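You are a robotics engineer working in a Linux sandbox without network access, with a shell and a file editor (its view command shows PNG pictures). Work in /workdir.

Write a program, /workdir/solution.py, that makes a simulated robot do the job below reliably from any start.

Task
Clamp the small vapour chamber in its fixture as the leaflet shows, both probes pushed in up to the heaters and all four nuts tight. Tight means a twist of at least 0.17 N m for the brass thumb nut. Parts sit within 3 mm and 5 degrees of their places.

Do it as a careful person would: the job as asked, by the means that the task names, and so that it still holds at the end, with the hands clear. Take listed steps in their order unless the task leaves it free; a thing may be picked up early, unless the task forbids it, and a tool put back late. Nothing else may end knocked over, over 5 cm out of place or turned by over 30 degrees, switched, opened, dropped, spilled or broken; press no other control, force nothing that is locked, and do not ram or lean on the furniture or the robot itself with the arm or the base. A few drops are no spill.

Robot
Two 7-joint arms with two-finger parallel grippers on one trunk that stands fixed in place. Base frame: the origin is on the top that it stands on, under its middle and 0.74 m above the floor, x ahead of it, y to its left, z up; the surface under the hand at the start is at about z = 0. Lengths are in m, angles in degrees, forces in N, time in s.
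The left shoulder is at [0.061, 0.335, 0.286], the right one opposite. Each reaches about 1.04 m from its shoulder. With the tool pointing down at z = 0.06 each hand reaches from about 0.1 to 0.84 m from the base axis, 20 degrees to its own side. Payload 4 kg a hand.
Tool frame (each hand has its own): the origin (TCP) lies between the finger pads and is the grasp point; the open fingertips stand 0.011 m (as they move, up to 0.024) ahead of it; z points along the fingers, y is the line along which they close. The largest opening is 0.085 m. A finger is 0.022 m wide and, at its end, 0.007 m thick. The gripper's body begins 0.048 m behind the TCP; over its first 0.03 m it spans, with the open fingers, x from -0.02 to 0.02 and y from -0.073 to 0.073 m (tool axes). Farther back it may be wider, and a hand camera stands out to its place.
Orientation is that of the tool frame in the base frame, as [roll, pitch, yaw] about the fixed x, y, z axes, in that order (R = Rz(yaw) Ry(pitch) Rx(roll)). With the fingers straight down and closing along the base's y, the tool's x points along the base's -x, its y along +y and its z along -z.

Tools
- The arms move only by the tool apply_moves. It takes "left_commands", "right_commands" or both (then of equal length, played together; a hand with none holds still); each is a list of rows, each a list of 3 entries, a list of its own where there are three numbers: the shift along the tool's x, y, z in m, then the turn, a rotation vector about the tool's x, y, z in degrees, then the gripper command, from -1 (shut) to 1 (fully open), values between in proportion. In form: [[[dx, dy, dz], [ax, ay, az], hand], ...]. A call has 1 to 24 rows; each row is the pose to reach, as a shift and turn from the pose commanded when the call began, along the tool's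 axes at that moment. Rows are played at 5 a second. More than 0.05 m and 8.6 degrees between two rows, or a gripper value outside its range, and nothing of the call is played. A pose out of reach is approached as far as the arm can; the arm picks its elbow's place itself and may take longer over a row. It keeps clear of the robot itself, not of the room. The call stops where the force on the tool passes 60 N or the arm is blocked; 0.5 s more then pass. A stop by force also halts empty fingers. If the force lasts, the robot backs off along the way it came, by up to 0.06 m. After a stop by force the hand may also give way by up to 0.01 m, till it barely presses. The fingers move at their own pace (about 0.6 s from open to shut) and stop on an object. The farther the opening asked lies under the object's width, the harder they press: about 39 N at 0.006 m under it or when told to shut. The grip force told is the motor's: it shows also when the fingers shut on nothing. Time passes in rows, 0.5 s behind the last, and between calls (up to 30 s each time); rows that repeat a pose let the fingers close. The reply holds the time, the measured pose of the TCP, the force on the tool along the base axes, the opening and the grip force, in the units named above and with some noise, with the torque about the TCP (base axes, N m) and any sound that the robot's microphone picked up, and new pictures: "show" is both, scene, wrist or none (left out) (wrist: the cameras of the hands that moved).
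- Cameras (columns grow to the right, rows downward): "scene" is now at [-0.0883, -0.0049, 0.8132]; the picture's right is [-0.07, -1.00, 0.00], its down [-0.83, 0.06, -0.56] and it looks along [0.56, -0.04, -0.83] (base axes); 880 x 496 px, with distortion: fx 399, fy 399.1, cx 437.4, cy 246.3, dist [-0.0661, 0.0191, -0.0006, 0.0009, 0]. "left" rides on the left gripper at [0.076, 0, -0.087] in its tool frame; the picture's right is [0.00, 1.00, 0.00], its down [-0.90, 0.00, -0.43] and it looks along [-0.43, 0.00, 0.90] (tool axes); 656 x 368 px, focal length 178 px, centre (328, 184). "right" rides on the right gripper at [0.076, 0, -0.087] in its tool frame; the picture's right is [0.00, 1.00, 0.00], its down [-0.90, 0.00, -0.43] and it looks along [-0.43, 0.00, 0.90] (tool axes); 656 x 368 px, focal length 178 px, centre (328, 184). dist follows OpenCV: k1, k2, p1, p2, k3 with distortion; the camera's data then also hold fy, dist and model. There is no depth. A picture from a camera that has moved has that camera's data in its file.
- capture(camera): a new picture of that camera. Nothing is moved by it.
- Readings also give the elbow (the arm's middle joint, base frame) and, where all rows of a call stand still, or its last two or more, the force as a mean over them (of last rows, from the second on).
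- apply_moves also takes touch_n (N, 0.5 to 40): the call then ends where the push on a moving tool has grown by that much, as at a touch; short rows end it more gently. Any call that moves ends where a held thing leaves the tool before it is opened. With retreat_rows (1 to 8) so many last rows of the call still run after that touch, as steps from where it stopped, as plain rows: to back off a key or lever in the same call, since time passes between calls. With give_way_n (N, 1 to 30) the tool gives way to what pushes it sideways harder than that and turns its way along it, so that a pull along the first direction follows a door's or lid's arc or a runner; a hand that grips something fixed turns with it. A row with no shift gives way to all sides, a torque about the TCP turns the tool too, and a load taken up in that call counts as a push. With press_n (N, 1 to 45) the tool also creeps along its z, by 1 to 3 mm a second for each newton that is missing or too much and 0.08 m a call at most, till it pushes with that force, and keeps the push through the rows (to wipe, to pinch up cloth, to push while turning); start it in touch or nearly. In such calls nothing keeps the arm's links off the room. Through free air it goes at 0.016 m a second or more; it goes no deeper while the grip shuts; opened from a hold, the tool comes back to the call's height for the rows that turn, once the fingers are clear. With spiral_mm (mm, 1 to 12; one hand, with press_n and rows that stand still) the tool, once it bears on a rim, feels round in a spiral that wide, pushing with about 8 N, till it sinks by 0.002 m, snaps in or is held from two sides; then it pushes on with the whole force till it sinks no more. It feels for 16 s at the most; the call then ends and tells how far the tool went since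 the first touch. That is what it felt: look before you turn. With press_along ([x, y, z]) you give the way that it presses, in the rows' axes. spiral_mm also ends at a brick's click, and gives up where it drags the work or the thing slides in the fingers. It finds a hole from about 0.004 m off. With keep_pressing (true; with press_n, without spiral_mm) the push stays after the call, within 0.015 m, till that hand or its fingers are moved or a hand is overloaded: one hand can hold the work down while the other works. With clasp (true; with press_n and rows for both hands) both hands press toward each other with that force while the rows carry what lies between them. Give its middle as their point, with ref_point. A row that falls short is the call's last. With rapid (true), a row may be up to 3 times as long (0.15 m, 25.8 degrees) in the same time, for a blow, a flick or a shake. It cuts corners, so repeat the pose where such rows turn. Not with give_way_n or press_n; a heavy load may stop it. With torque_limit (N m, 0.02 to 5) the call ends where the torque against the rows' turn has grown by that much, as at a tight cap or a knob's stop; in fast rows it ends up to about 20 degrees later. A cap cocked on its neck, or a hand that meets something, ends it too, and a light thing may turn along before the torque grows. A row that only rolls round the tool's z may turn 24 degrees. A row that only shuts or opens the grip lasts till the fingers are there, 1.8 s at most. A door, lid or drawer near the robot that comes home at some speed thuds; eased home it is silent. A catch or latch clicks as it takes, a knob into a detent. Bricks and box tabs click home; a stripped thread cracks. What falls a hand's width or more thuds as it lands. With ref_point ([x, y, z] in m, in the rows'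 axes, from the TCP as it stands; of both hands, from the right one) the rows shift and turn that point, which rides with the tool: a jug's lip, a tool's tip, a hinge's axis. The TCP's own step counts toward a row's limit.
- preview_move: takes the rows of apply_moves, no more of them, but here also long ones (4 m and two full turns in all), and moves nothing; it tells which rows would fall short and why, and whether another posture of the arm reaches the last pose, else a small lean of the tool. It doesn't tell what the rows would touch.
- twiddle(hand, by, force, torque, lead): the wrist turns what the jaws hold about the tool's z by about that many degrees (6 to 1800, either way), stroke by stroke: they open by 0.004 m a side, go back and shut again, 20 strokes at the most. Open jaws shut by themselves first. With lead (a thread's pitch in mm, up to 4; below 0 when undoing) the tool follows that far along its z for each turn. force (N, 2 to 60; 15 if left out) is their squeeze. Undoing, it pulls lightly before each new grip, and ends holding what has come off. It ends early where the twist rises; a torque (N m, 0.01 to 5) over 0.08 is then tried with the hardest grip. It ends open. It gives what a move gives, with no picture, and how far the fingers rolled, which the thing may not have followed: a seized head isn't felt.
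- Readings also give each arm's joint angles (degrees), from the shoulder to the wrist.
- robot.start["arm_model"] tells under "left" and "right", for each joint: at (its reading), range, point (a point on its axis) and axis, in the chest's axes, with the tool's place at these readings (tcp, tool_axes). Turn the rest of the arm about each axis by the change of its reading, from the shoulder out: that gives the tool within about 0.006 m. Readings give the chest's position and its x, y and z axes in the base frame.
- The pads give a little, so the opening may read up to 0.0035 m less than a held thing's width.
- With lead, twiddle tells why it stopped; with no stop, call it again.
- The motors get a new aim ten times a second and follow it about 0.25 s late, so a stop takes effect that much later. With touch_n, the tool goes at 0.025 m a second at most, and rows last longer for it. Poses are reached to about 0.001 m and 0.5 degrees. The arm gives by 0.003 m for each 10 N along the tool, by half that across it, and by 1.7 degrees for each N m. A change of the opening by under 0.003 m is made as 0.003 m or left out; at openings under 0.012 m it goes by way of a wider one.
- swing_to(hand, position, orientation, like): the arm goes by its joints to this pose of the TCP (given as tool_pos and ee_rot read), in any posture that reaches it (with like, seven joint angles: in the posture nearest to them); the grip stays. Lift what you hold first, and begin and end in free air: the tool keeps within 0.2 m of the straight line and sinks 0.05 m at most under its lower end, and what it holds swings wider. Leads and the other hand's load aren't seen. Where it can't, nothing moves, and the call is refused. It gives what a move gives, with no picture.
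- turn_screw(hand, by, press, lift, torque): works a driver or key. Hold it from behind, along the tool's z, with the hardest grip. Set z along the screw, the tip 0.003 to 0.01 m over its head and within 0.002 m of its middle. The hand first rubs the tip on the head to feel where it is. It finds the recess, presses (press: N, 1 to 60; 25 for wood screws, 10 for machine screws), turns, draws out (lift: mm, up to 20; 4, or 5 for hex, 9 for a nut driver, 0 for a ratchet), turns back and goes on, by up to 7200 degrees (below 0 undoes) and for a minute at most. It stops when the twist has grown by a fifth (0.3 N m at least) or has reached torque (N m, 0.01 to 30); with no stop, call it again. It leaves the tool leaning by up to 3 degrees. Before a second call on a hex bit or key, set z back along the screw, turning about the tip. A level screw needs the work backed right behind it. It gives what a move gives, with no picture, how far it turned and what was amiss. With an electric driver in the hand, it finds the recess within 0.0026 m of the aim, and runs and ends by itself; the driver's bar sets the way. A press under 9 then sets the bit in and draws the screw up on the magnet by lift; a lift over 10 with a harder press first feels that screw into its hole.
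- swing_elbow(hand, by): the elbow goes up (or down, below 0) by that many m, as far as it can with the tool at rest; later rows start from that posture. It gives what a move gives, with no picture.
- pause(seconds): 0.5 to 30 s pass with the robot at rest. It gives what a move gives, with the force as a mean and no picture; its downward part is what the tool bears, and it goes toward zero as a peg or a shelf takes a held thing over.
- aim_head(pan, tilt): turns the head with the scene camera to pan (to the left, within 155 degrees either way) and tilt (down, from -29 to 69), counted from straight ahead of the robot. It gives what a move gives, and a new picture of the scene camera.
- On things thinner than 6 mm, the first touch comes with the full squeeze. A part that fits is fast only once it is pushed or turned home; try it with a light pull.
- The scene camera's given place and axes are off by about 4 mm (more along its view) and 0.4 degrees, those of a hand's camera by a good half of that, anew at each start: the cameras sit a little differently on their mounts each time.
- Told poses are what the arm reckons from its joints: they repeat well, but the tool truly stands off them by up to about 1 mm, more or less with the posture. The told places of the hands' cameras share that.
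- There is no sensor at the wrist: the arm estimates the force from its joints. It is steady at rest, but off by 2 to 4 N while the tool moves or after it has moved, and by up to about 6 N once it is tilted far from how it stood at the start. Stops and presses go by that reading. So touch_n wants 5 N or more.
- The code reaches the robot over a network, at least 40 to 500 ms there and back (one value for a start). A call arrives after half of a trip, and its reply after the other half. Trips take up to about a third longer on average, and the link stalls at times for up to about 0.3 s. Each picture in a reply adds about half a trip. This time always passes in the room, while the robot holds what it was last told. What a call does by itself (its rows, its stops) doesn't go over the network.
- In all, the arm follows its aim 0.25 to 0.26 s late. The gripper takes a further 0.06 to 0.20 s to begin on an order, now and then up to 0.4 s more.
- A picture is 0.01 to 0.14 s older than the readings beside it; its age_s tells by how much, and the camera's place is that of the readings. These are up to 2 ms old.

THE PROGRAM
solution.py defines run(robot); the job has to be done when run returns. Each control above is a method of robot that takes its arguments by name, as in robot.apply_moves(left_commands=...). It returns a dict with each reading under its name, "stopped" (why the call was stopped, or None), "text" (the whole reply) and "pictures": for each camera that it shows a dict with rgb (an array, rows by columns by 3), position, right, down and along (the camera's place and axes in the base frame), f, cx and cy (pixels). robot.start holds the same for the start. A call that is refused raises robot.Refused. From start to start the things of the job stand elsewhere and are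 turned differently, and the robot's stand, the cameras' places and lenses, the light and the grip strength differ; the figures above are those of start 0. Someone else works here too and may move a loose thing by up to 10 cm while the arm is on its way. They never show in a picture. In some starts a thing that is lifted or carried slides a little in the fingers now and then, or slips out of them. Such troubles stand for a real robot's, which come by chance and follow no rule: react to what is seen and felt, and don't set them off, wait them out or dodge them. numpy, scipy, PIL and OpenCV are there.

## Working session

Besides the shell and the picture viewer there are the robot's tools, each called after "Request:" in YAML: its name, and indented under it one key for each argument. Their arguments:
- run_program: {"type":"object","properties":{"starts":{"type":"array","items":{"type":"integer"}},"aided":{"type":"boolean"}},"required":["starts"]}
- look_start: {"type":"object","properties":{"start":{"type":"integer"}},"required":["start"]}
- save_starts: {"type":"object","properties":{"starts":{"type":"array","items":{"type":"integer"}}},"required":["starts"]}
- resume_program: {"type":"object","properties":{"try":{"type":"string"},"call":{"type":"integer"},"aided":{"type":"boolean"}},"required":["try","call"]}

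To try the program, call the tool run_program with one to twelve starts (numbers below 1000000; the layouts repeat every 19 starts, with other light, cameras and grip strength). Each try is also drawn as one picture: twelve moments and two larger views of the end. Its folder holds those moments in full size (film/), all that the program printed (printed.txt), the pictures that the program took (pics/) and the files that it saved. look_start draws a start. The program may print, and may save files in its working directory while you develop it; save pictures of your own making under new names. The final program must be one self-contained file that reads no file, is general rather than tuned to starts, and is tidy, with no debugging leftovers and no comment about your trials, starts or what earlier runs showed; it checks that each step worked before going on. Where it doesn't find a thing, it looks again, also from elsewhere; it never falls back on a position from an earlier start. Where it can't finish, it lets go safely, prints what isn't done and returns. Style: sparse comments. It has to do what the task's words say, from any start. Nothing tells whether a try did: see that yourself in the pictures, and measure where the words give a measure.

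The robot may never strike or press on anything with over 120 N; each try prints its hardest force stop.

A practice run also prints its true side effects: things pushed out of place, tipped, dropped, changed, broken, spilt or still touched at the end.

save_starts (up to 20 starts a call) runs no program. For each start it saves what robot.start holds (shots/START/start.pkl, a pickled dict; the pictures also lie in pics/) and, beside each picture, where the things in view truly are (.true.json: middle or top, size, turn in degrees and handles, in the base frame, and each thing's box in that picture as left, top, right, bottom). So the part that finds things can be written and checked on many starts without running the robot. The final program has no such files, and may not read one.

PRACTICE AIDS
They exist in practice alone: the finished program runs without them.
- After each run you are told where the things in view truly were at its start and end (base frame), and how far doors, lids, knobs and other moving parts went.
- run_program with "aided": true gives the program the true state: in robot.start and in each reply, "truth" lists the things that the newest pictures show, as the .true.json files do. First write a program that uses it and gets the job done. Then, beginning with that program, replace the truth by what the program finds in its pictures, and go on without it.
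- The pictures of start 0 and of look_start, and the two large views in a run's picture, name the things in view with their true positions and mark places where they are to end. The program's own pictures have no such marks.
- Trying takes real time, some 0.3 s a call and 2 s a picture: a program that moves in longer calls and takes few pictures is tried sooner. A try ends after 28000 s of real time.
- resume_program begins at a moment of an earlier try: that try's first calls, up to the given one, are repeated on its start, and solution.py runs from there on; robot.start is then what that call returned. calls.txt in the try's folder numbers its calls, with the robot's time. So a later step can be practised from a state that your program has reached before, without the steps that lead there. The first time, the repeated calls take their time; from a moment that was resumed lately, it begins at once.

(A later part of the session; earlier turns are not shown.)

View /workdir/tmp/a.png

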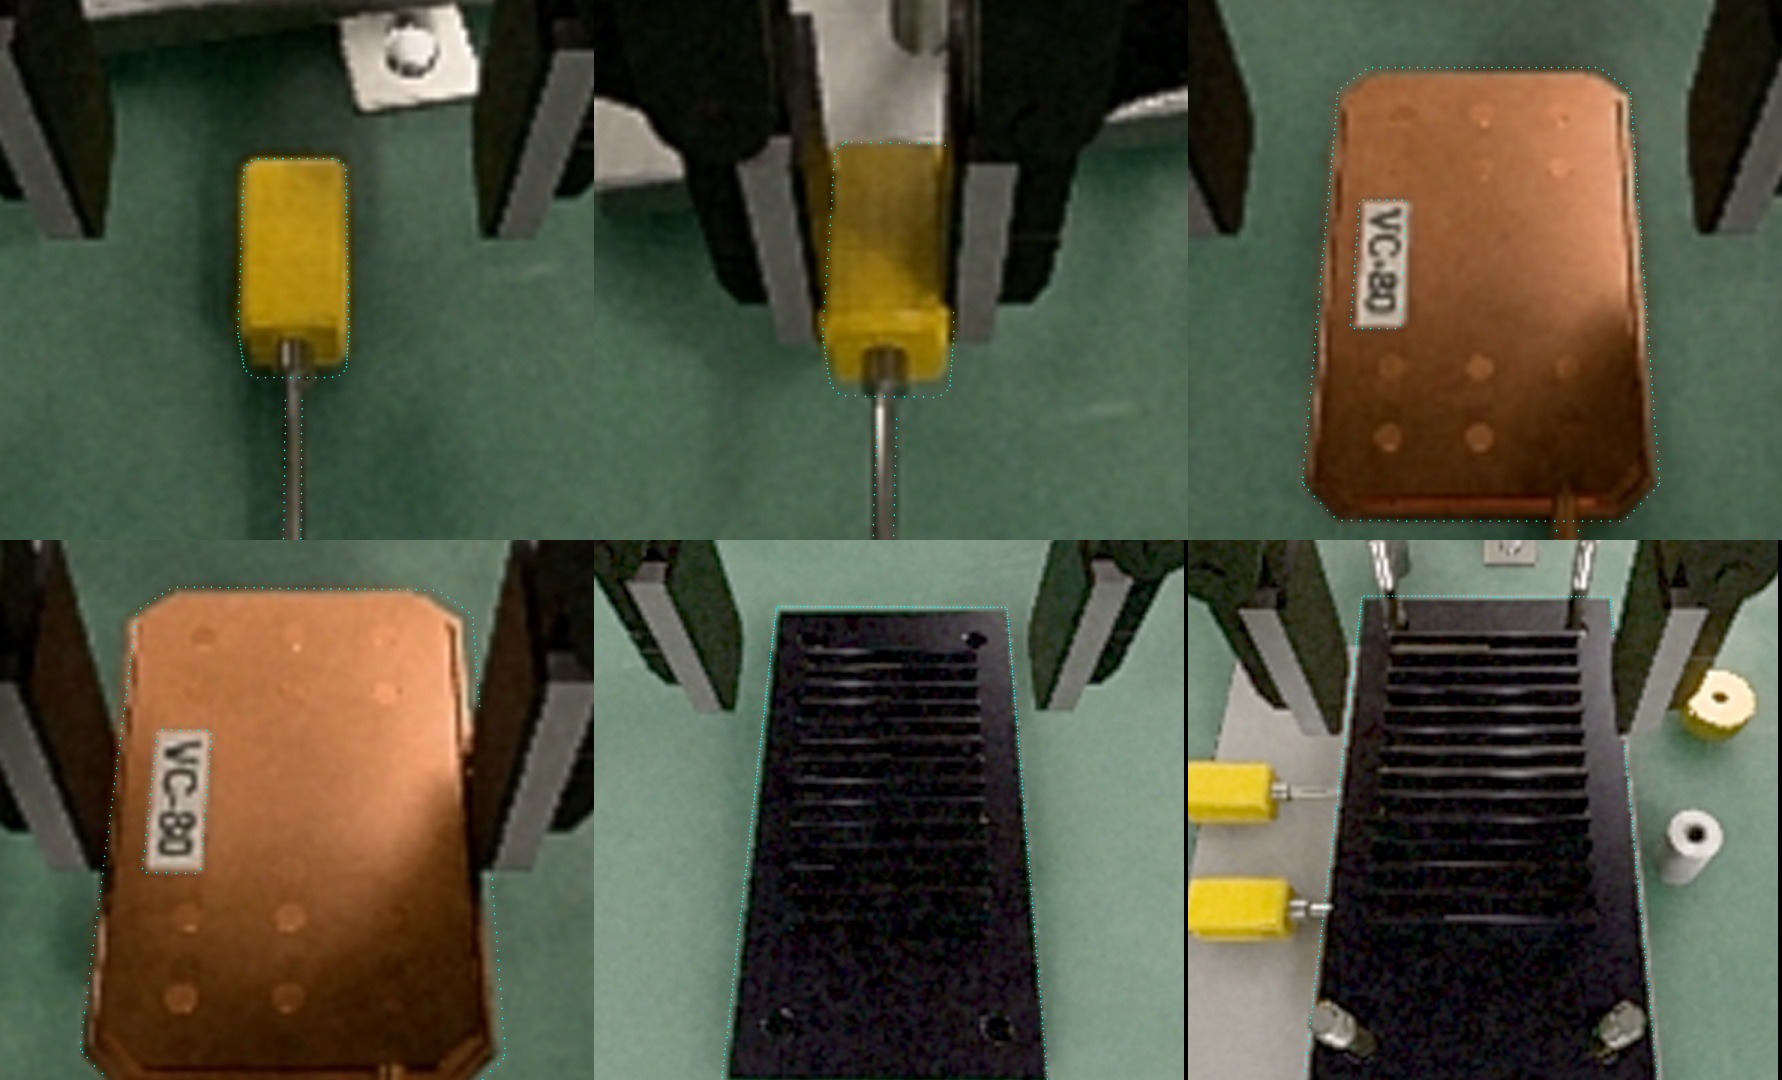

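```bash
cd /workdir && cat src/a_geometry.py
```

```text
"""Builds the vapour chamber test stack in the order of its leaflet.

Lengths are in mm, angles in degrees, poses are 4x4 matrices in the base frame.
"""
import itertools

import cv2
import numpy as np
from numpy.linalg import inv, norm
from scipy.spatial import ConvexHull
from scipy.spatial.transform import Rotation

# ---------------------------------------------------------------- geometry

X, Y, Z = np.eye(3)
CORNERS = np.array(list(itertools.product((-1.0, 1.0), repeat=3)))


def frame(x=0.0, y=0.0, z=0.0, yaw=0.0, pitch=0.0, roll=0.0):
    pose = np.eye(4)
    pose[:3, :3] = Rotation.from_euler("xyz", [roll, pitch, yaw], degrees=True).as_matrix()
    pose[:3, 3] = x, y, z
    return pose


def moved(pose, shift=(0, 0, 0), turn=(0, 0, 0)):
    """The pose shifted, and turned about its own origin, along the outer axes."""
    out = pose.copy()
    out[:3, :3] = Rotation.from_rotvec(turn, degrees=True).as_matrix() @ pose[:3, :3]
    out[:3, 3] += shift
    return out


def at_height(pose, z):
    return moved(pose, Z * (z - pose[2, 3]))


def apply(pose, points):
    return np.asarray(points, float) @ pose[:3, :3].T + pose[:3, 3]


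def turn_between(a, b):
    return Rotation.from_matrix(b[:3, :3] @ a[:3, :3].T).as_rotvec(degrees=True)


def distance(a, b):
    return norm(a[:2, 3] - b[:2, 3])


def heading(vector):
    return np.degrees(np.arctan2(vector[1], vector[0]))


def yaw_of(pose):
    return heading(pose[:3, 1]) - 90


def tilt_of(pose):
    return np.degrees(np.arccos(min(1.0, abs(pose[2, 2]))))


def wrap(angle, period=360):
    return (angle + period / 2) % period - period / 2


def box(x, y, z):
    """A box from its ranges, as the matrix that maps the cube of side 2 onto it."""
    ranges = np.array([x, y, z], float)
    out = np.diag([*np.abs(ranges[:, 1] - ranges[:, 0]) / 2, 1])
    out[:3, 3] = ranges.mean(1)
    return out


def beam(a, b, width, depth):
    """A box from point a to point b; its width lies as nearly along x as it can."""
    along = np.subtract(b, a) / 2
    third = np.cross(along, X + 1e-6 * Y)
    third /= norm(third)
    out = np.eye(4)
    out[:3, :3] = np.c_[np.cross(third, along) / norm(along) * width / 2, along, third * depth / 2]
    out[:3, 3] = a + along
    return out


def corners(boxes):
    return np.einsum("nij,kj->nki", boxes[:, :3, :3], CORNERS) + boxes[:, None, :3, 3]


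def gap(first, second):
    """A lower bound on the distance between two sets of boxes, by separating axes."""
    ends = [b[:, :3, :3].transpose(0, 2, 1) for b in (first, second)]
    offsets = first[:, None, :3, 3] - second[None, :, :3, 3]
    spans = [np.abs(e).sum(1) for e in ends]
    rough = (np.abs(offsets) - spans[0][:, None] - spans[1][None]).max(2)
    i, j = np.nonzero(rough < 30)
    if not len(i):
        return 30.0
    a, b = ends[0][i], ends[1][j]
    axes = np.concatenate([a, b, np.cross(a[:, :, None], b[:, None]).reshape(-1, 9, 3) + 1e-6], 1)
    axes /= norm(axes, axis=2, keepdims=True)
    reach = np.abs(axes @ np.concatenate([a, b], 1).transpose(0, 2, 1)).sum(2)
    return min(30.0, (np.abs(axes @ offsets[i, j][:, :, None])[..., 0] - reach).max(1).min())


def hidden(points, eye, boxes):
    """Which of the points have a box between them and the eye."""
    if not len(boxes):
        return np.zeros(len(points), bool)
    back = inv(boxes)
    start = (back[:, :3, :3] @ eye + back[:, :3, 3])[:, :, None]
    way = back[:, :3, :3] @ (points - eye).T + 1e-9
    one, two = (-1 - start) / way, (1 - start) / way
    enter, leave = np.minimum(one, two).max(1), np.maximum(one, two).min(1)
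    return ((enter < leave) & (enter < 1) & (enter > 0)).any(0)


# ---------------------------------------------------------------- models

def outline(x, y, cut=0.0):
    return np.array([(sx * (x - a), sy * (y - b))
                     for sx, sy in ((1, 1), (-1, 1), (-1, -1), (1, -1))
                     for a, b in (((0, cut), (cut, 0))[::sx * sy] if cut else ((0, 0),))])


def circle(radius, sides=24):
    angles = np.arange(sides) * 2 * np.pi / sides
    return radius * np.c_[np.cos(angles), np.sin(angles)]


def level(points, z):
    return np.c_[points, np.full(len(points), z)]


def prism(points, low, high):
    return np.r_[level(points, low), level(points, high)]


def bevelled(x, y, z, bevel):
    return np.concatenate([CORNERS * (np.array([x, y, z]) - bevel + bevel * a) for a in (X, Y, Z)])


def hull_edges(body):
    """The edges of a convex body, each with the normals of its two faces."""
    hull = ConvexHull(body)
    normals = hull.equations[:, :3]
    return [(*body[np.delete(vertices, k)], normals[face], normals[other], 0)
            for face, (vertices, others) in enumerate(zip(hull.simplices, hull.neighbors))
            for k, other in enumerate(others) if other > face and normals[face] @ normals[other] < 0.9999]


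class Shape:
    """Convex bodies, further lines that show on them, and boxes for the room that they take."""

    def __init__(self, bodies, boxes, lines=(), screens=(), step=1.3):
        self.body = bodies[0] if bodies else np.zeros((1, 3))
        self.half = np.abs(self.body).max(0)
        self.boxes, self.screens = (np.array(b).reshape(-1, 4, 4) for b in (boxes, screens))
        segments = [edge for body in bodies for edge in hull_edges(body)]
        for points, normal in lines:
            pairs = zip(points, np.roll(points, -1, 0)) if len(points) > 2 else [np.array(points, float)]
            segments += [(a, b, normal, 0 * normal, 1) for a, b in pairs]
        rows = []
        for a, b, first, second, drawn in segments:
            count = max(1, round(norm(b - a) / step))
            rows += [np.r_[a + (b - a) * (k + 0.5) / count, (b - a) / count, first, second, drawn]
                     for k in range(count)]
        self.points, self.steps, self.first, self.second, drawn = np.split(np.array(rows), [3, 6, 9, 12], 1)
        self.drawn = drawn[:, 0] > 0

    def edges(self, eye):
        """Points on the edges that show from the eye, and the short steps along them."""
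        sight = eye - self.points
        first, second = (sight * self.first).sum(1), (sight * self.second).sum(1)
        shown = np.where(self.drawn, first > 0.25 * norm(sight, axis=1), first * second < 0)
        shown &= ~hidden(self.points, eye, self.screens)
        return self.points[shown], self.steps[shown]

    def rest_height(self, pose):
        return -(self.body @ pose[2, :3]).min()


def ring(radius, half, bore):
    lines = [(level(circle(r, n), s * half), s * Z) for s in (1, -1) for r, n in ((radius, 24), (bore, 12))]
    return Shape([prism(circle(radius), -half, half)], [box((-radius, radius), (-radius, radius), (-half, half))], lines)


STUDS = [(-28, 62), (28, -62), (28, 62), (-28, -62)]
PINS = [(-28, 33), (-28, -33), (28, 33), (28, -33), (-11, 43), (-11, -43)]
POCKETS = [20, -20]
PLATE_TOP, PIN_TOP, SHOULDER_TOP, STUD_TOP = 12, 47.5, 45, 88
PROBE_TIP = 64
FINS = box((-38, 38), (-25, 25), (4, 28))

# Each part has its origin in the middle of its body, x along it and z up.
SHAPES = {
    "cradle": Shape([prism(outline(40, 25), -9, 9)], [box((-40, 40), (-25, 25), (-9, 9))],
                    [(level(outline(10.25, 10.25) + (x, 0), 9), Z) for x in POCKETS]),
    "heater": Shape([bevelled(10, 10, 11.5, 1)], [box((-10, 10), (-10, 10), (-11.5, 11.5))],
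                    [(level(outline(9.5, 9.5), s * 11), s * Z) for s in (1, -1)]),
    "probe": Shape([bevelled(16, 8, 8, 1.5)], [box((-16, 16), (-8, 8), (-8, 8)), box((16, PROBE_TIP), (-2, 2), (-2, 2))],
                   [(np.array([(22, y, 0), (PROBE_TIP - 1, y, 0)]), Z) for y in (1.2, -1.2)],
                   [box((-16, 16), (-6, 6), (-6, 6))]),
    "chamber": Shape([prism(outline(40, 25, 5), -1, 1)], [box((-40, 40), (-25, 25), (-2, 2)), box((40, 54), (10, 14), (-2, 2))],
                     [(level(outline(11.5, 3.7) - (0, 16), 2.2), Z)]
                     + [(np.array([(41, y, 0), (53, y, 0)]), Z) for y in (10.5, 13.5)]),
    "sink": Shape([prism(outline(75, 40), -4, 4)], [box((-75, 75), (-40, 40), (-4, 4)), FINS], screens=[FINS]),
    "sleeve": ring(8, 13, 3.5),
    "nut": ring(12.2, 8.5, 3.2),
}
NEEDED = {"cradle": 1, "heater": 2, "probe": 2, "chamber": 1, "sink": 1, "sleeve": 4, "nut": 4}
SYMMETRY = {"cradle": 180, "heater": 90, "probe": 360, "chamber": 360, "sink": 180, "sleeve": 0, "nut": 0}

# The fixture has its origin on the bench amid the studs, x toward its back.
POSTS = ([(spot, 6.5, PLATE_TOP, SHOULDER_TOP) for spot in STUDS] + [(spot, 2.6, SHOULDER_TOP, STUD_TOP) for spot in STUDS]
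         + [(spot, 2.5, PLATE_TOP, PIN_TOP) for spot in PINS])


def post_boxes(scale):
    return [box((x - scale * r, x + scale * r), (y - scale * r, y + scale * r), z) for (x, y), r, *z in POSTS]


PLATE = Shape([prism(outline(73.65, 88.65) - (23, 0), PLATE_TOP - 0.01, PLATE_TOP)]
              + [prism(circle(r, 16) + spot, low, high) for spot, r, low, high in POSTS],
              [box((-98, 52), (-90, 90), (0, PLATE_TOP)), box((-35, -11), (-114, 114), (0, 5))] + post_boxes(1),
              screens=post_boxes(0.65), step=2.5)

# The chamber's rest is bolted down to the left of the fixture.
REST_TOP = 14
REST = frame(10, 200) @ np.array([box((-12, 12), (-57, 57), (0, 2)), box((-15, 15), (-35, 35), (0, 3))]
                                 + [box((-15, 15), (s * 26, s * 31), (0, REST_TOP)) for s in (1, -1)]
                                 + [box((-4, 4), (s * 42, s * 50), (0, 4.5)) for s in (1, -1)])

# The leaflet has its origin in the middle of its foot, x toward its back.
SHEET = np.array([(0, -210, 3), (0, 210, 3), (188, 210, 263), (188, -210, 263)], float)
LEAFLET = Shape([np.r_[SHEET, SHEET + (1, 0, -1)]],
                [frame(yaw=90) @ beam((0, -5, 0), (0, -193, 260), 420, 12), box((110, 600), (-210, 210), (0, 140)),
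                 box((185, 600), (-260, 260), (0, 275))], step=8)
```

```bash
cd /workdir && cat src/b_vision.py
```

```text
# ---------------------------------------------------------------- pictures

NO_BOXES = np.zeros((0, 4, 4))
OPPONENT = np.array([[0.25, 0.35, 0.2], [1.1, -1.1, 0.0], [0.35, 0.35, -0.7]], np.float32)
FLAT = (20, 20, 0, 0, 0, 20)


def sample(image, uv, how=cv2.INTER_LINEAR):
    """The image at points given as (rows, columns, 2)."""
    return cv2.remap(image, np.ascontiguousarray(uv, np.float32), None, how, borderMode=cv2.BORDER_REPLICATE)


class View:
    """A picture, balanced on the green mat and sorted by colour, with the pose of its camera."""

    def __init__(self, picture, screens=NO_BOXES):
        self.focal = np.array([picture["f"], picture.get("fy", picture["f"])])
        self.centre = np.array([picture["cx"], picture["cy"]]) - 0.5
        self.pose = frame(*np.multiply(picture["position"], 1000))
        self.pose[:3, :3] = Rotation.from_matrix(np.c_[picture["right"], picture["down"], picture["along"]]).as_matrix()
        self.screens = screens
        rgb = np.asarray(picture["rgb"], np.float32)
        if picture.get("dist") is not None:
            lens = np.array([[self.focal[0], 0, self.centre[0]], [0, self.focal[1], self.centre[1]], [0, 0, 1]])
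            rgb = cv2.undistort(rgb, lens, np.asarray(picture["dist"], float))
        self.size = np.array(rgb.shape[1::-1])
        self.sort_colours(cv2.GaussianBlur(rgb, (0, 0), 0.6))

    def sort_colours(self, rgb):
        red, blue = (np.log((rgb[..., k] + 6) / (rgb[..., 1] + 6)) for k in (0, 2))
        green = (red < -0.12) & (red + blue < -0.25) & (blue < 0.15) & (blue > -0.6) & (rgb[..., 1] > 35)
        if green.mean() > 0.02:
            cast = np.exp([-0.31 - np.median(red[green]), 0, -0.16 - np.median(blue[green])])
            gains = cast * 120 / np.median(rgb[..., 1][green])
        else:
            gains = np.ones(3)
        glare = rgb[..., 1] > 235
        rgb = rgb * gains.astype(np.float32)
        self.image = rgb @ OPPONENT.T
        hue, depth, value = cv2.split(cv2.cvtColor(cv2.GaussianBlur(rgb, (0, 0), 0.6), cv2.COLOR_RGB2HSV))
        hue = wrap(hue - 90) + 90
        warm = (depth > 0.17) & (depth * value > 14)
        mat = (hue > 95) & (hue < 190) & (depth > 0.085) & (depth * value > 7) & (value > 22) & ~glare
        self.value = value
        self.colours = {
            "mat": mat,
            "red": warm & (hue < 19),
            "copper": warm & (hue > 14) & (hue < 37),
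            "yellow": warm & (hue > 35) & (hue < 68),
            "pale": (depth < 0.17) & (value > 60) & ~mat | glare,
            "glare": glare,
            "black": (value < 45) & ~mat & ~warm | (value < 150) & (depth < 0.3) & (hue > 200),
        }

    @property
    def eye(self):
        return self.pose[:3, 3]

    def project(self, points):
        local = (points - self.eye) @ self.pose[:3, :3]
        return local[..., :2] / np.maximum(local[..., 2:], 1) * self.focal + self.centre

    def ground(self, uv, z):
        """Where the rays of these pixels meet the level z."""
        uv = np.atleast_2d(uv)
        rays = np.c_[(uv - self.centre) / self.focal, np.ones(len(uv))] @ self.pose[:3, :3].T
        return self.eye + rays * (z - self.eye[2]) / np.minimum(rays[:, 2:], -1e-3)

    def sees(self, points, margin=3):
        uv = self.project(points)
        within = ((uv > margin) & (uv < self.size - 1 - margin)).all(1)
        return within & ~hidden(points, self.eye, self.screens)

    def has(self, colour, points):
        uv = np.clip(np.round(self.project(points)), 0, self.size - 1).astype(int)
        return self.colours[colour][uv[..., 1], uv[..., 0]]

    def pixel(self, point):
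        """The size of a pixel at that point."""
        return max(1.0, (point - self.eye) @ self.pose[:3, 2]) / self.focal[0]

    def edges(self, shape, pose):
        """The visible edge points of a shape, with their pixels, normals and lengths in the picture."""
        points, steps = shape.edges(apply(inv(pose), self.eye))
        points, steps = apply(pose, points), steps @ pose[:3, :3].T
        seen = self.sees(points)
        points, steps = points[seen], steps[seen]
        uv = self.project(points)
        along = self.project(points + steps) - uv
        length = norm(along, axis=1) + 1e-9
        return points, uv, along[:, ::-1] * (1, -1) / length[:, None], length

    def contrast(self, uv, normals, half=0.75, how=cv2.INTER_LINEAR):
        return norm(sample(self.image, uv + half * normals, how) - sample(self.image, uv - half * normals, how), axis=-1)

    def nearest_edges(self, uv, normals, reach):
        """How far along each normal the likeliest edge lies, and how much it counts."""
        offsets = np.arange(-reach - 1, reach + 1.01, 0.25)
        strength = self.contrast(uv[:, None] + normals[:, None] * offsets[:, None], normals[:, None], 0.5, cv2.INTER_CUBIC)
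        before, middle, after = strength[:, :-2], strength[:, 1:-1], strength[:, 2:]
        merit = middle * np.exp(-0.5 * (offsets[1:-1] / (0.7 * reach)) ** 2) * (middle >= before) * (middle >= after)
        rows, best = np.arange(len(uv)), merit.argmax(1)
        a, b, c = before[rows, best], middle[rows, best], after[rows, best]
        shift = offsets[1:-1][best] + 0.125 * (a - c) / np.minimum(a - 2 * b + c, -1e-6)
        return shift, np.clip((b - 4) / 12, 0, 1) * (merit[rows, best] > 0)


def edge_equations(shape, pose, view, reach):
    """Linear equations for the shift and turn of a shape, with their errors and weights."""
    points, uv, normals, length = view.edges(shape, pose)
    if len(points) < 4:
        return np.zeros((0, 6)), np.zeros(0), np.zeros(0)
    error, weight = view.nearest_edges(uv, normals, reach)
    slope = np.stack([((view.project(points + 0.1 * a) - uv) * normals).sum(1) * 10 for a in (X, Y, Z)], 1)
    return np.c_[slope, np.radians(np.cross(points - pose[:3, 3], slope))], error, weight * np.minimum(length, 1.5)


def fit(shape, pose, views, freedom=FLAT, reach=3.0, axes=np.eye(3)):
    """Moves a shape till its edges lie on those in the views.

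    freedom tells how far off its shift and turn along the axes may be.
    """
    basis = np.kron(np.eye(2), axes) * freedom
    total = np.zeros(6)
    for width in (reach, max(1.5, 0.6 * reach), max(1.2, 0.35 * reach), 1.2, 1.0):
        rows, error, weight = (np.concatenate(a) for a in zip(*(edge_equations(shape, pose, v, width) for v in views)))
        rows = rows @ basis
        step = np.zeros(6)
        for _ in range(4):
            trust = 1.5 * weight / (1 + ((error - rows @ step) / (0.35 * width)) ** 2)
            step = np.linalg.solve(rows.T * trust @ rows + np.eye(6), rows.T * trust @ error - total)
        total += step
        pose = moved(pose, *np.split(basis @ step, 2))
    return pose


def support(shape, pose, view):
    """The share of a shape's visible edges that the picture bears out."""
    points, uv, normals, length = view.edges(shape, pose)
    if length.sum() < 10:
        return 0.0
    error, weight = view.nearest_edges(uv, normals, 1.5)
    return float(np.average(weight * np.exp(-0.5 * (error / 0.6) ** 2), weights=length))


def best_match(shape, poses, shifts, view, half=1.0):
    """Of the poses, each tried at all the shifts, the one that lies best on the picture's edges."""
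    best = (0.0, poses[0])
    for pose in poses:
        points, _, normals, length = view.edges(shape, pose)
        if len(points) < 4:
            continue
        some = slice(None, None, 1 + len(points) // 120)
        strength = view.contrast(view.project(points[some] + shifts[:, None]), normals[some], half)
        scores = strength / (strength + 40) @ length[some] / length[some].sum()
        if scores.max() > best[0]:
            best = (scores.max(), moved(pose, shifts[scores.argmax()]))
    return best[1]


def lattice(reach, step, first=X, second=Y):
    ticks = np.arange(-round(reach / step), round(reach / step) + 1) * step
    return np.array([a * first + b * second for a in ticks for b in ticks])


# ---------------------------------------------------------------- finding things

COLOUR = {"cradle": "red", "heater": "copper", "chamber": "copper", "probe": "yellow", "nut": "yellow",
          "sleeve": "pale", "sink": "black"}
SHINY = ("heater", "chamber", "nut")
AREAS = {"cradle": (1500, 8000), "heater": (120, 1500), "chamber": (1200, 7000), "probe": (200, 1600),
         "nut": (130, 1600), "sleeve": (60, 1100), "sink": (4000, 26000)}
LYING = frame(roll=90)


class Part:
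    def __init__(self, kind, pose, score=1.0, pixel=0.0):
        self.kind, self.pose, self.score, self.pixel = kind, pose, score, pixel
        self.shape = SHAPES[kind]

    @property
    def boxes(self):
        return self.pose @ self.shape.boxes

    @property
    def spot(self):
        return self.pose[:3, 3]


def likeness(kind, pose, view):
    """How well edges and colours in the view agree with such a part in that pose, from 0 to 1."""
    shape = SHAPES[kind]
    hull = cv2.convexHull(view.project(apply(pose, shape.body)).astype(np.float32))[:, 0]
    low = np.clip(hull.min(0) - 9, 0, view.size).astype(int)
    high = np.clip(hull.max(0) + 10, 0, view.size).astype(int)
    if (high - low).min() < 12:
        return 0.0
    mask = cv2.fillConvexPoly(np.zeros((high - low)[::-1], np.uint8), np.round((hull - low) * 16).astype(np.int32), 1, shift=4)
    away = cv2.distanceTransform(1 - mask, cv2.DIST_L2, 3)
    inside, around = cv2.erode(mask, None) > 0, (away > 1.5) & (away < 5)
    if not inside.any() or not around.any():
        return 0.0
    window = {name: a[low[1]:high[1], low[0]:high[0]] for name, a in view.colours.items()}
    own = window[COLOUR[kind]] | (kind in SHINY) & window["glare"]
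    foreign = window["mat"] | (kind == "sleeve") & (window["yellow"] | window["copper"])
    filled = min(1.0, own[inside].mean() / 0.55) * (1 - foreign[inside].mean())
    apart = (1 - 0.8 * own[around].mean()) * min(1.0, 0.4 + 1.2 * window["mat"][around].mean())
    return float(np.sqrt(support(shape, pose, view)) * filled * apart * marks(kind, pose, view))


def marks(kind, pose, view):
    """Tells parts of a like colour apart by the bore, which only nuts and sleeves have."""
    if kind not in ("nut", "sleeve", "probe", "heater") or tilt_of(pose) > 45:
        return 1.0
    top = pose[:3, 3] + Z * SHAPES[kind].half[2]
    spots = top + level(np.r_[[(0, 0)], circle(5.8, 8)], 0)
    light = sample(view.value, view.project(spots)[None])[0]
    bore = np.clip((1 - light[0] / (np.median(light[1:]) + 1)) / 0.25, 0, 1)
    return 0.6 + 0.4 * bore if kind in ("nut", "sleeve") else 1 - 0.5 * bore


def stances(kind, yaws):
    """The ways in which a part may rest on the bench, in groups of like poses."""
    turns = np.arange(0, 180, 12.0)
    if kind in ("sleeve", "nut"):
        return [[frame()], [frame(yaw=a) @ LYING for a in turns]]
    if kind == "heater":
        return [[frame(yaw=a / 2) for a in turns]]
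    ends = (0, 180) if SYMMETRY[kind] == 360 else (0,)
    groups = [[frame(yaw=a + end) for a in yaws] for end in ends]
    if kind == "chamber":
        groups += [[frame(yaw=a + end, roll=roll) for a in yaws] for end in ends for roll in (-20, 20)]
    return groups


def recognise(kind, spot, yaw, view, floor=0.0):
    """The best reading of a patch at that spot as a part of this kind."""
    shape = SHAPES[kind]
    pixel = view.pixel(spot)
    size = shape.half.max()
    shifts = lattice(max(4.0, 2 * pixel, 0.2 * size), max(0.9 * pixel, 0.035 * size))
    best = None
    for group in stances(kind, yaw + np.arange(-12, 13, 4.0)):
        poses = [moved(p, (spot[0], spot[1], floor + shape.rest_height(p))) for p in group]
        pose = fit(shape, best_match(shape, poses, shifts, view), [view], reach=2)
        score = likeness(kind, pose, view) * (1 if tilt_of(pose) < 1 else 0.9)
        if best is None or score > best.score:
            best = Part(kind, pose, score, pixel)
    return best


def patches(view, colour):
    mask = view.colours[colour].astype(np.uint8)
    if colour in ("pale", "black"):
        mask = cv2.morphologyEx(mask, cv2.MORPH_OPEN, np.ones((2, 2) if colour == "pale" else (3, 3), np.uint8))
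    if colour != "pale":
        mask = cv2.morphologyEx(mask, cv2.MORPH_CLOSE, np.ones((3, 3), np.uint8))
    contours, _ = cv2.findContours(mask, cv2.RETR_LIST, cv2.CHAIN_APPROX_NONE)
    return [c[:, 0].astype(float) for c in contours if len(c) >= 8 and cv2.contourArea(c, True) < 0]


def detect(view, wanted, kinds=tuple(NEEDED)):
    """The parts that a view shows on the bench where wanted(spot) holds."""
    found = []
    for colour in ("red", "copper", "yellow", "pale", "black", "glare"):
        likely = [k for k in kinds if COLOUR[k] == colour or colour == "glare" and k in SHINY + ("sleeve",)]
        for contour in patches(view, colour) if likely else ():
            for kind in likely:
                height = SHAPES[kind].half[2] * (1.6 if colour == "glare" or kind == "sink" else 1.2)
                rim = view.ground(contour, height)[:, :2].astype(np.float32)
                middle, sides, angle = cv2.minAreaRect(rim)
                spot = np.r_[middle, height]
                area = cv2.contourArea(cv2.convexHull(rim))
                if AREAS[kind][0] < area < AREAS[kind][1] and wanted(spot) and view.sees(spot[None])[0]:
                    found.append(recognise(kind, spot, angle + 90 * (sides[0] < sides[1]), view))
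    parts = []
    for part in sorted(found, key=lambda p: -p.score):
        if part.score > 0.3 and all(gap(part.boxes[:1], other.boxes[:1]) > -6 for other in parts):
            parts.append(part)
    return parts


def find_fixture(view):
    """The fixture's pose and how sure it is: a grey oblong on green, with posts toward its back."""
    step = 4
    xs, ys = np.arange(-100, 1100, step), np.arange(-750, 750, step)
    points = np.stack([*np.meshgrid(xs, ys, indexing="ij"), np.full((len(xs), len(ys)), PLATE_TOP)], -1)
    seen = view.sees(points.reshape(-1, 3)).reshape(points.shape[:2])
    grey, mat = ((view.has(c, points) & seen).astype(np.float32) for c in ("pale", "mat"))
    cells = np.stack(np.meshgrid(*[np.arange(-38, 39) * step] * 2, indexing="ij"), -1)
    best = (0.0, frame())
    for yaw in range(0, 180, 4):
        outside = (np.abs(cells @ frame(yaw=yaw)[:2, :2]) - (75, 90)).max(2)
        face, border = ((outside < -2) & (outside > -22)).astype(np.float32), ((outside > 5) & (outside < 20)).astype(np.float32)
        scores = cv2.filter2D(grey, -1, face / face.sum()) * cv2.filter2D(mat, -1, border / border.sum())
        i, j = np.unravel_index(scores.argmax(), scores.shape)
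        if scores[i, j] > best[0]:
            best = (scores[i, j], frame(xs[i], ys[j], 0, yaw))
    shafts = np.array([(x, y, z) for x, y in STUDS + PINS for z in range(16, 44, 4)], float)

    def posts_seen(pose):
        uv = view.project(apply(pose, shafts))[None]
        return sum(np.minimum(view.contrast(uv, n, 1.5), 40).mean() for n in np.eye(2))

    poses = [fit(PLATE, best[1] @ frame(yaw=end) @ frame(23), [view], reach=4) for end in (0, 180)]
    pose = max(poses, key=posts_seen)
    return pose, float(best[0]) * support(PLATE, pose, view)


def find_leaflet(view, fixture):
    """The pose of the leaflet behind the fixture, and how sure it is: a pale sheet on green."""
    up, across = (SHEET[3] - SHEET[0]) / norm(SHEET[3] - SHEET[0]), np.linspace(-190, 190, 12)

    def border(margin):
        foot = [SHEET[0] * Z + y * Y - margin * up for y in across]
        return np.array(foot + [SHEET[0] * Z + s * (210 + margin) * Y + t * up for s in (1, -1) for t in range(20, 200, 25)])

    inner, outer = np.r_[border(-4), border(-12)], np.r_[border(6), border(16)]
    shifts = (lattice(150, 6) + 190 * X) @ fixture[:3, :3].T
    best = (0.0, fixture @ frame(120))
    for yaw in range(-24, 25, 2):
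        pose = fixture @ frame(yaw=yaw)
        scores = (view.has("pale", apply(pose, inner) + shifts[:, None]).mean(1)
                  * view.has("mat", apply(pose, outer) + shifts[:, None]).mean(1))
        if scores.max() > best[0]:
            best = (scores.max(), moved(pose, shifts[scores.argmax()]))
    return fit(LEAFLET, best[1], [view], reach=2), float(best[0])
```

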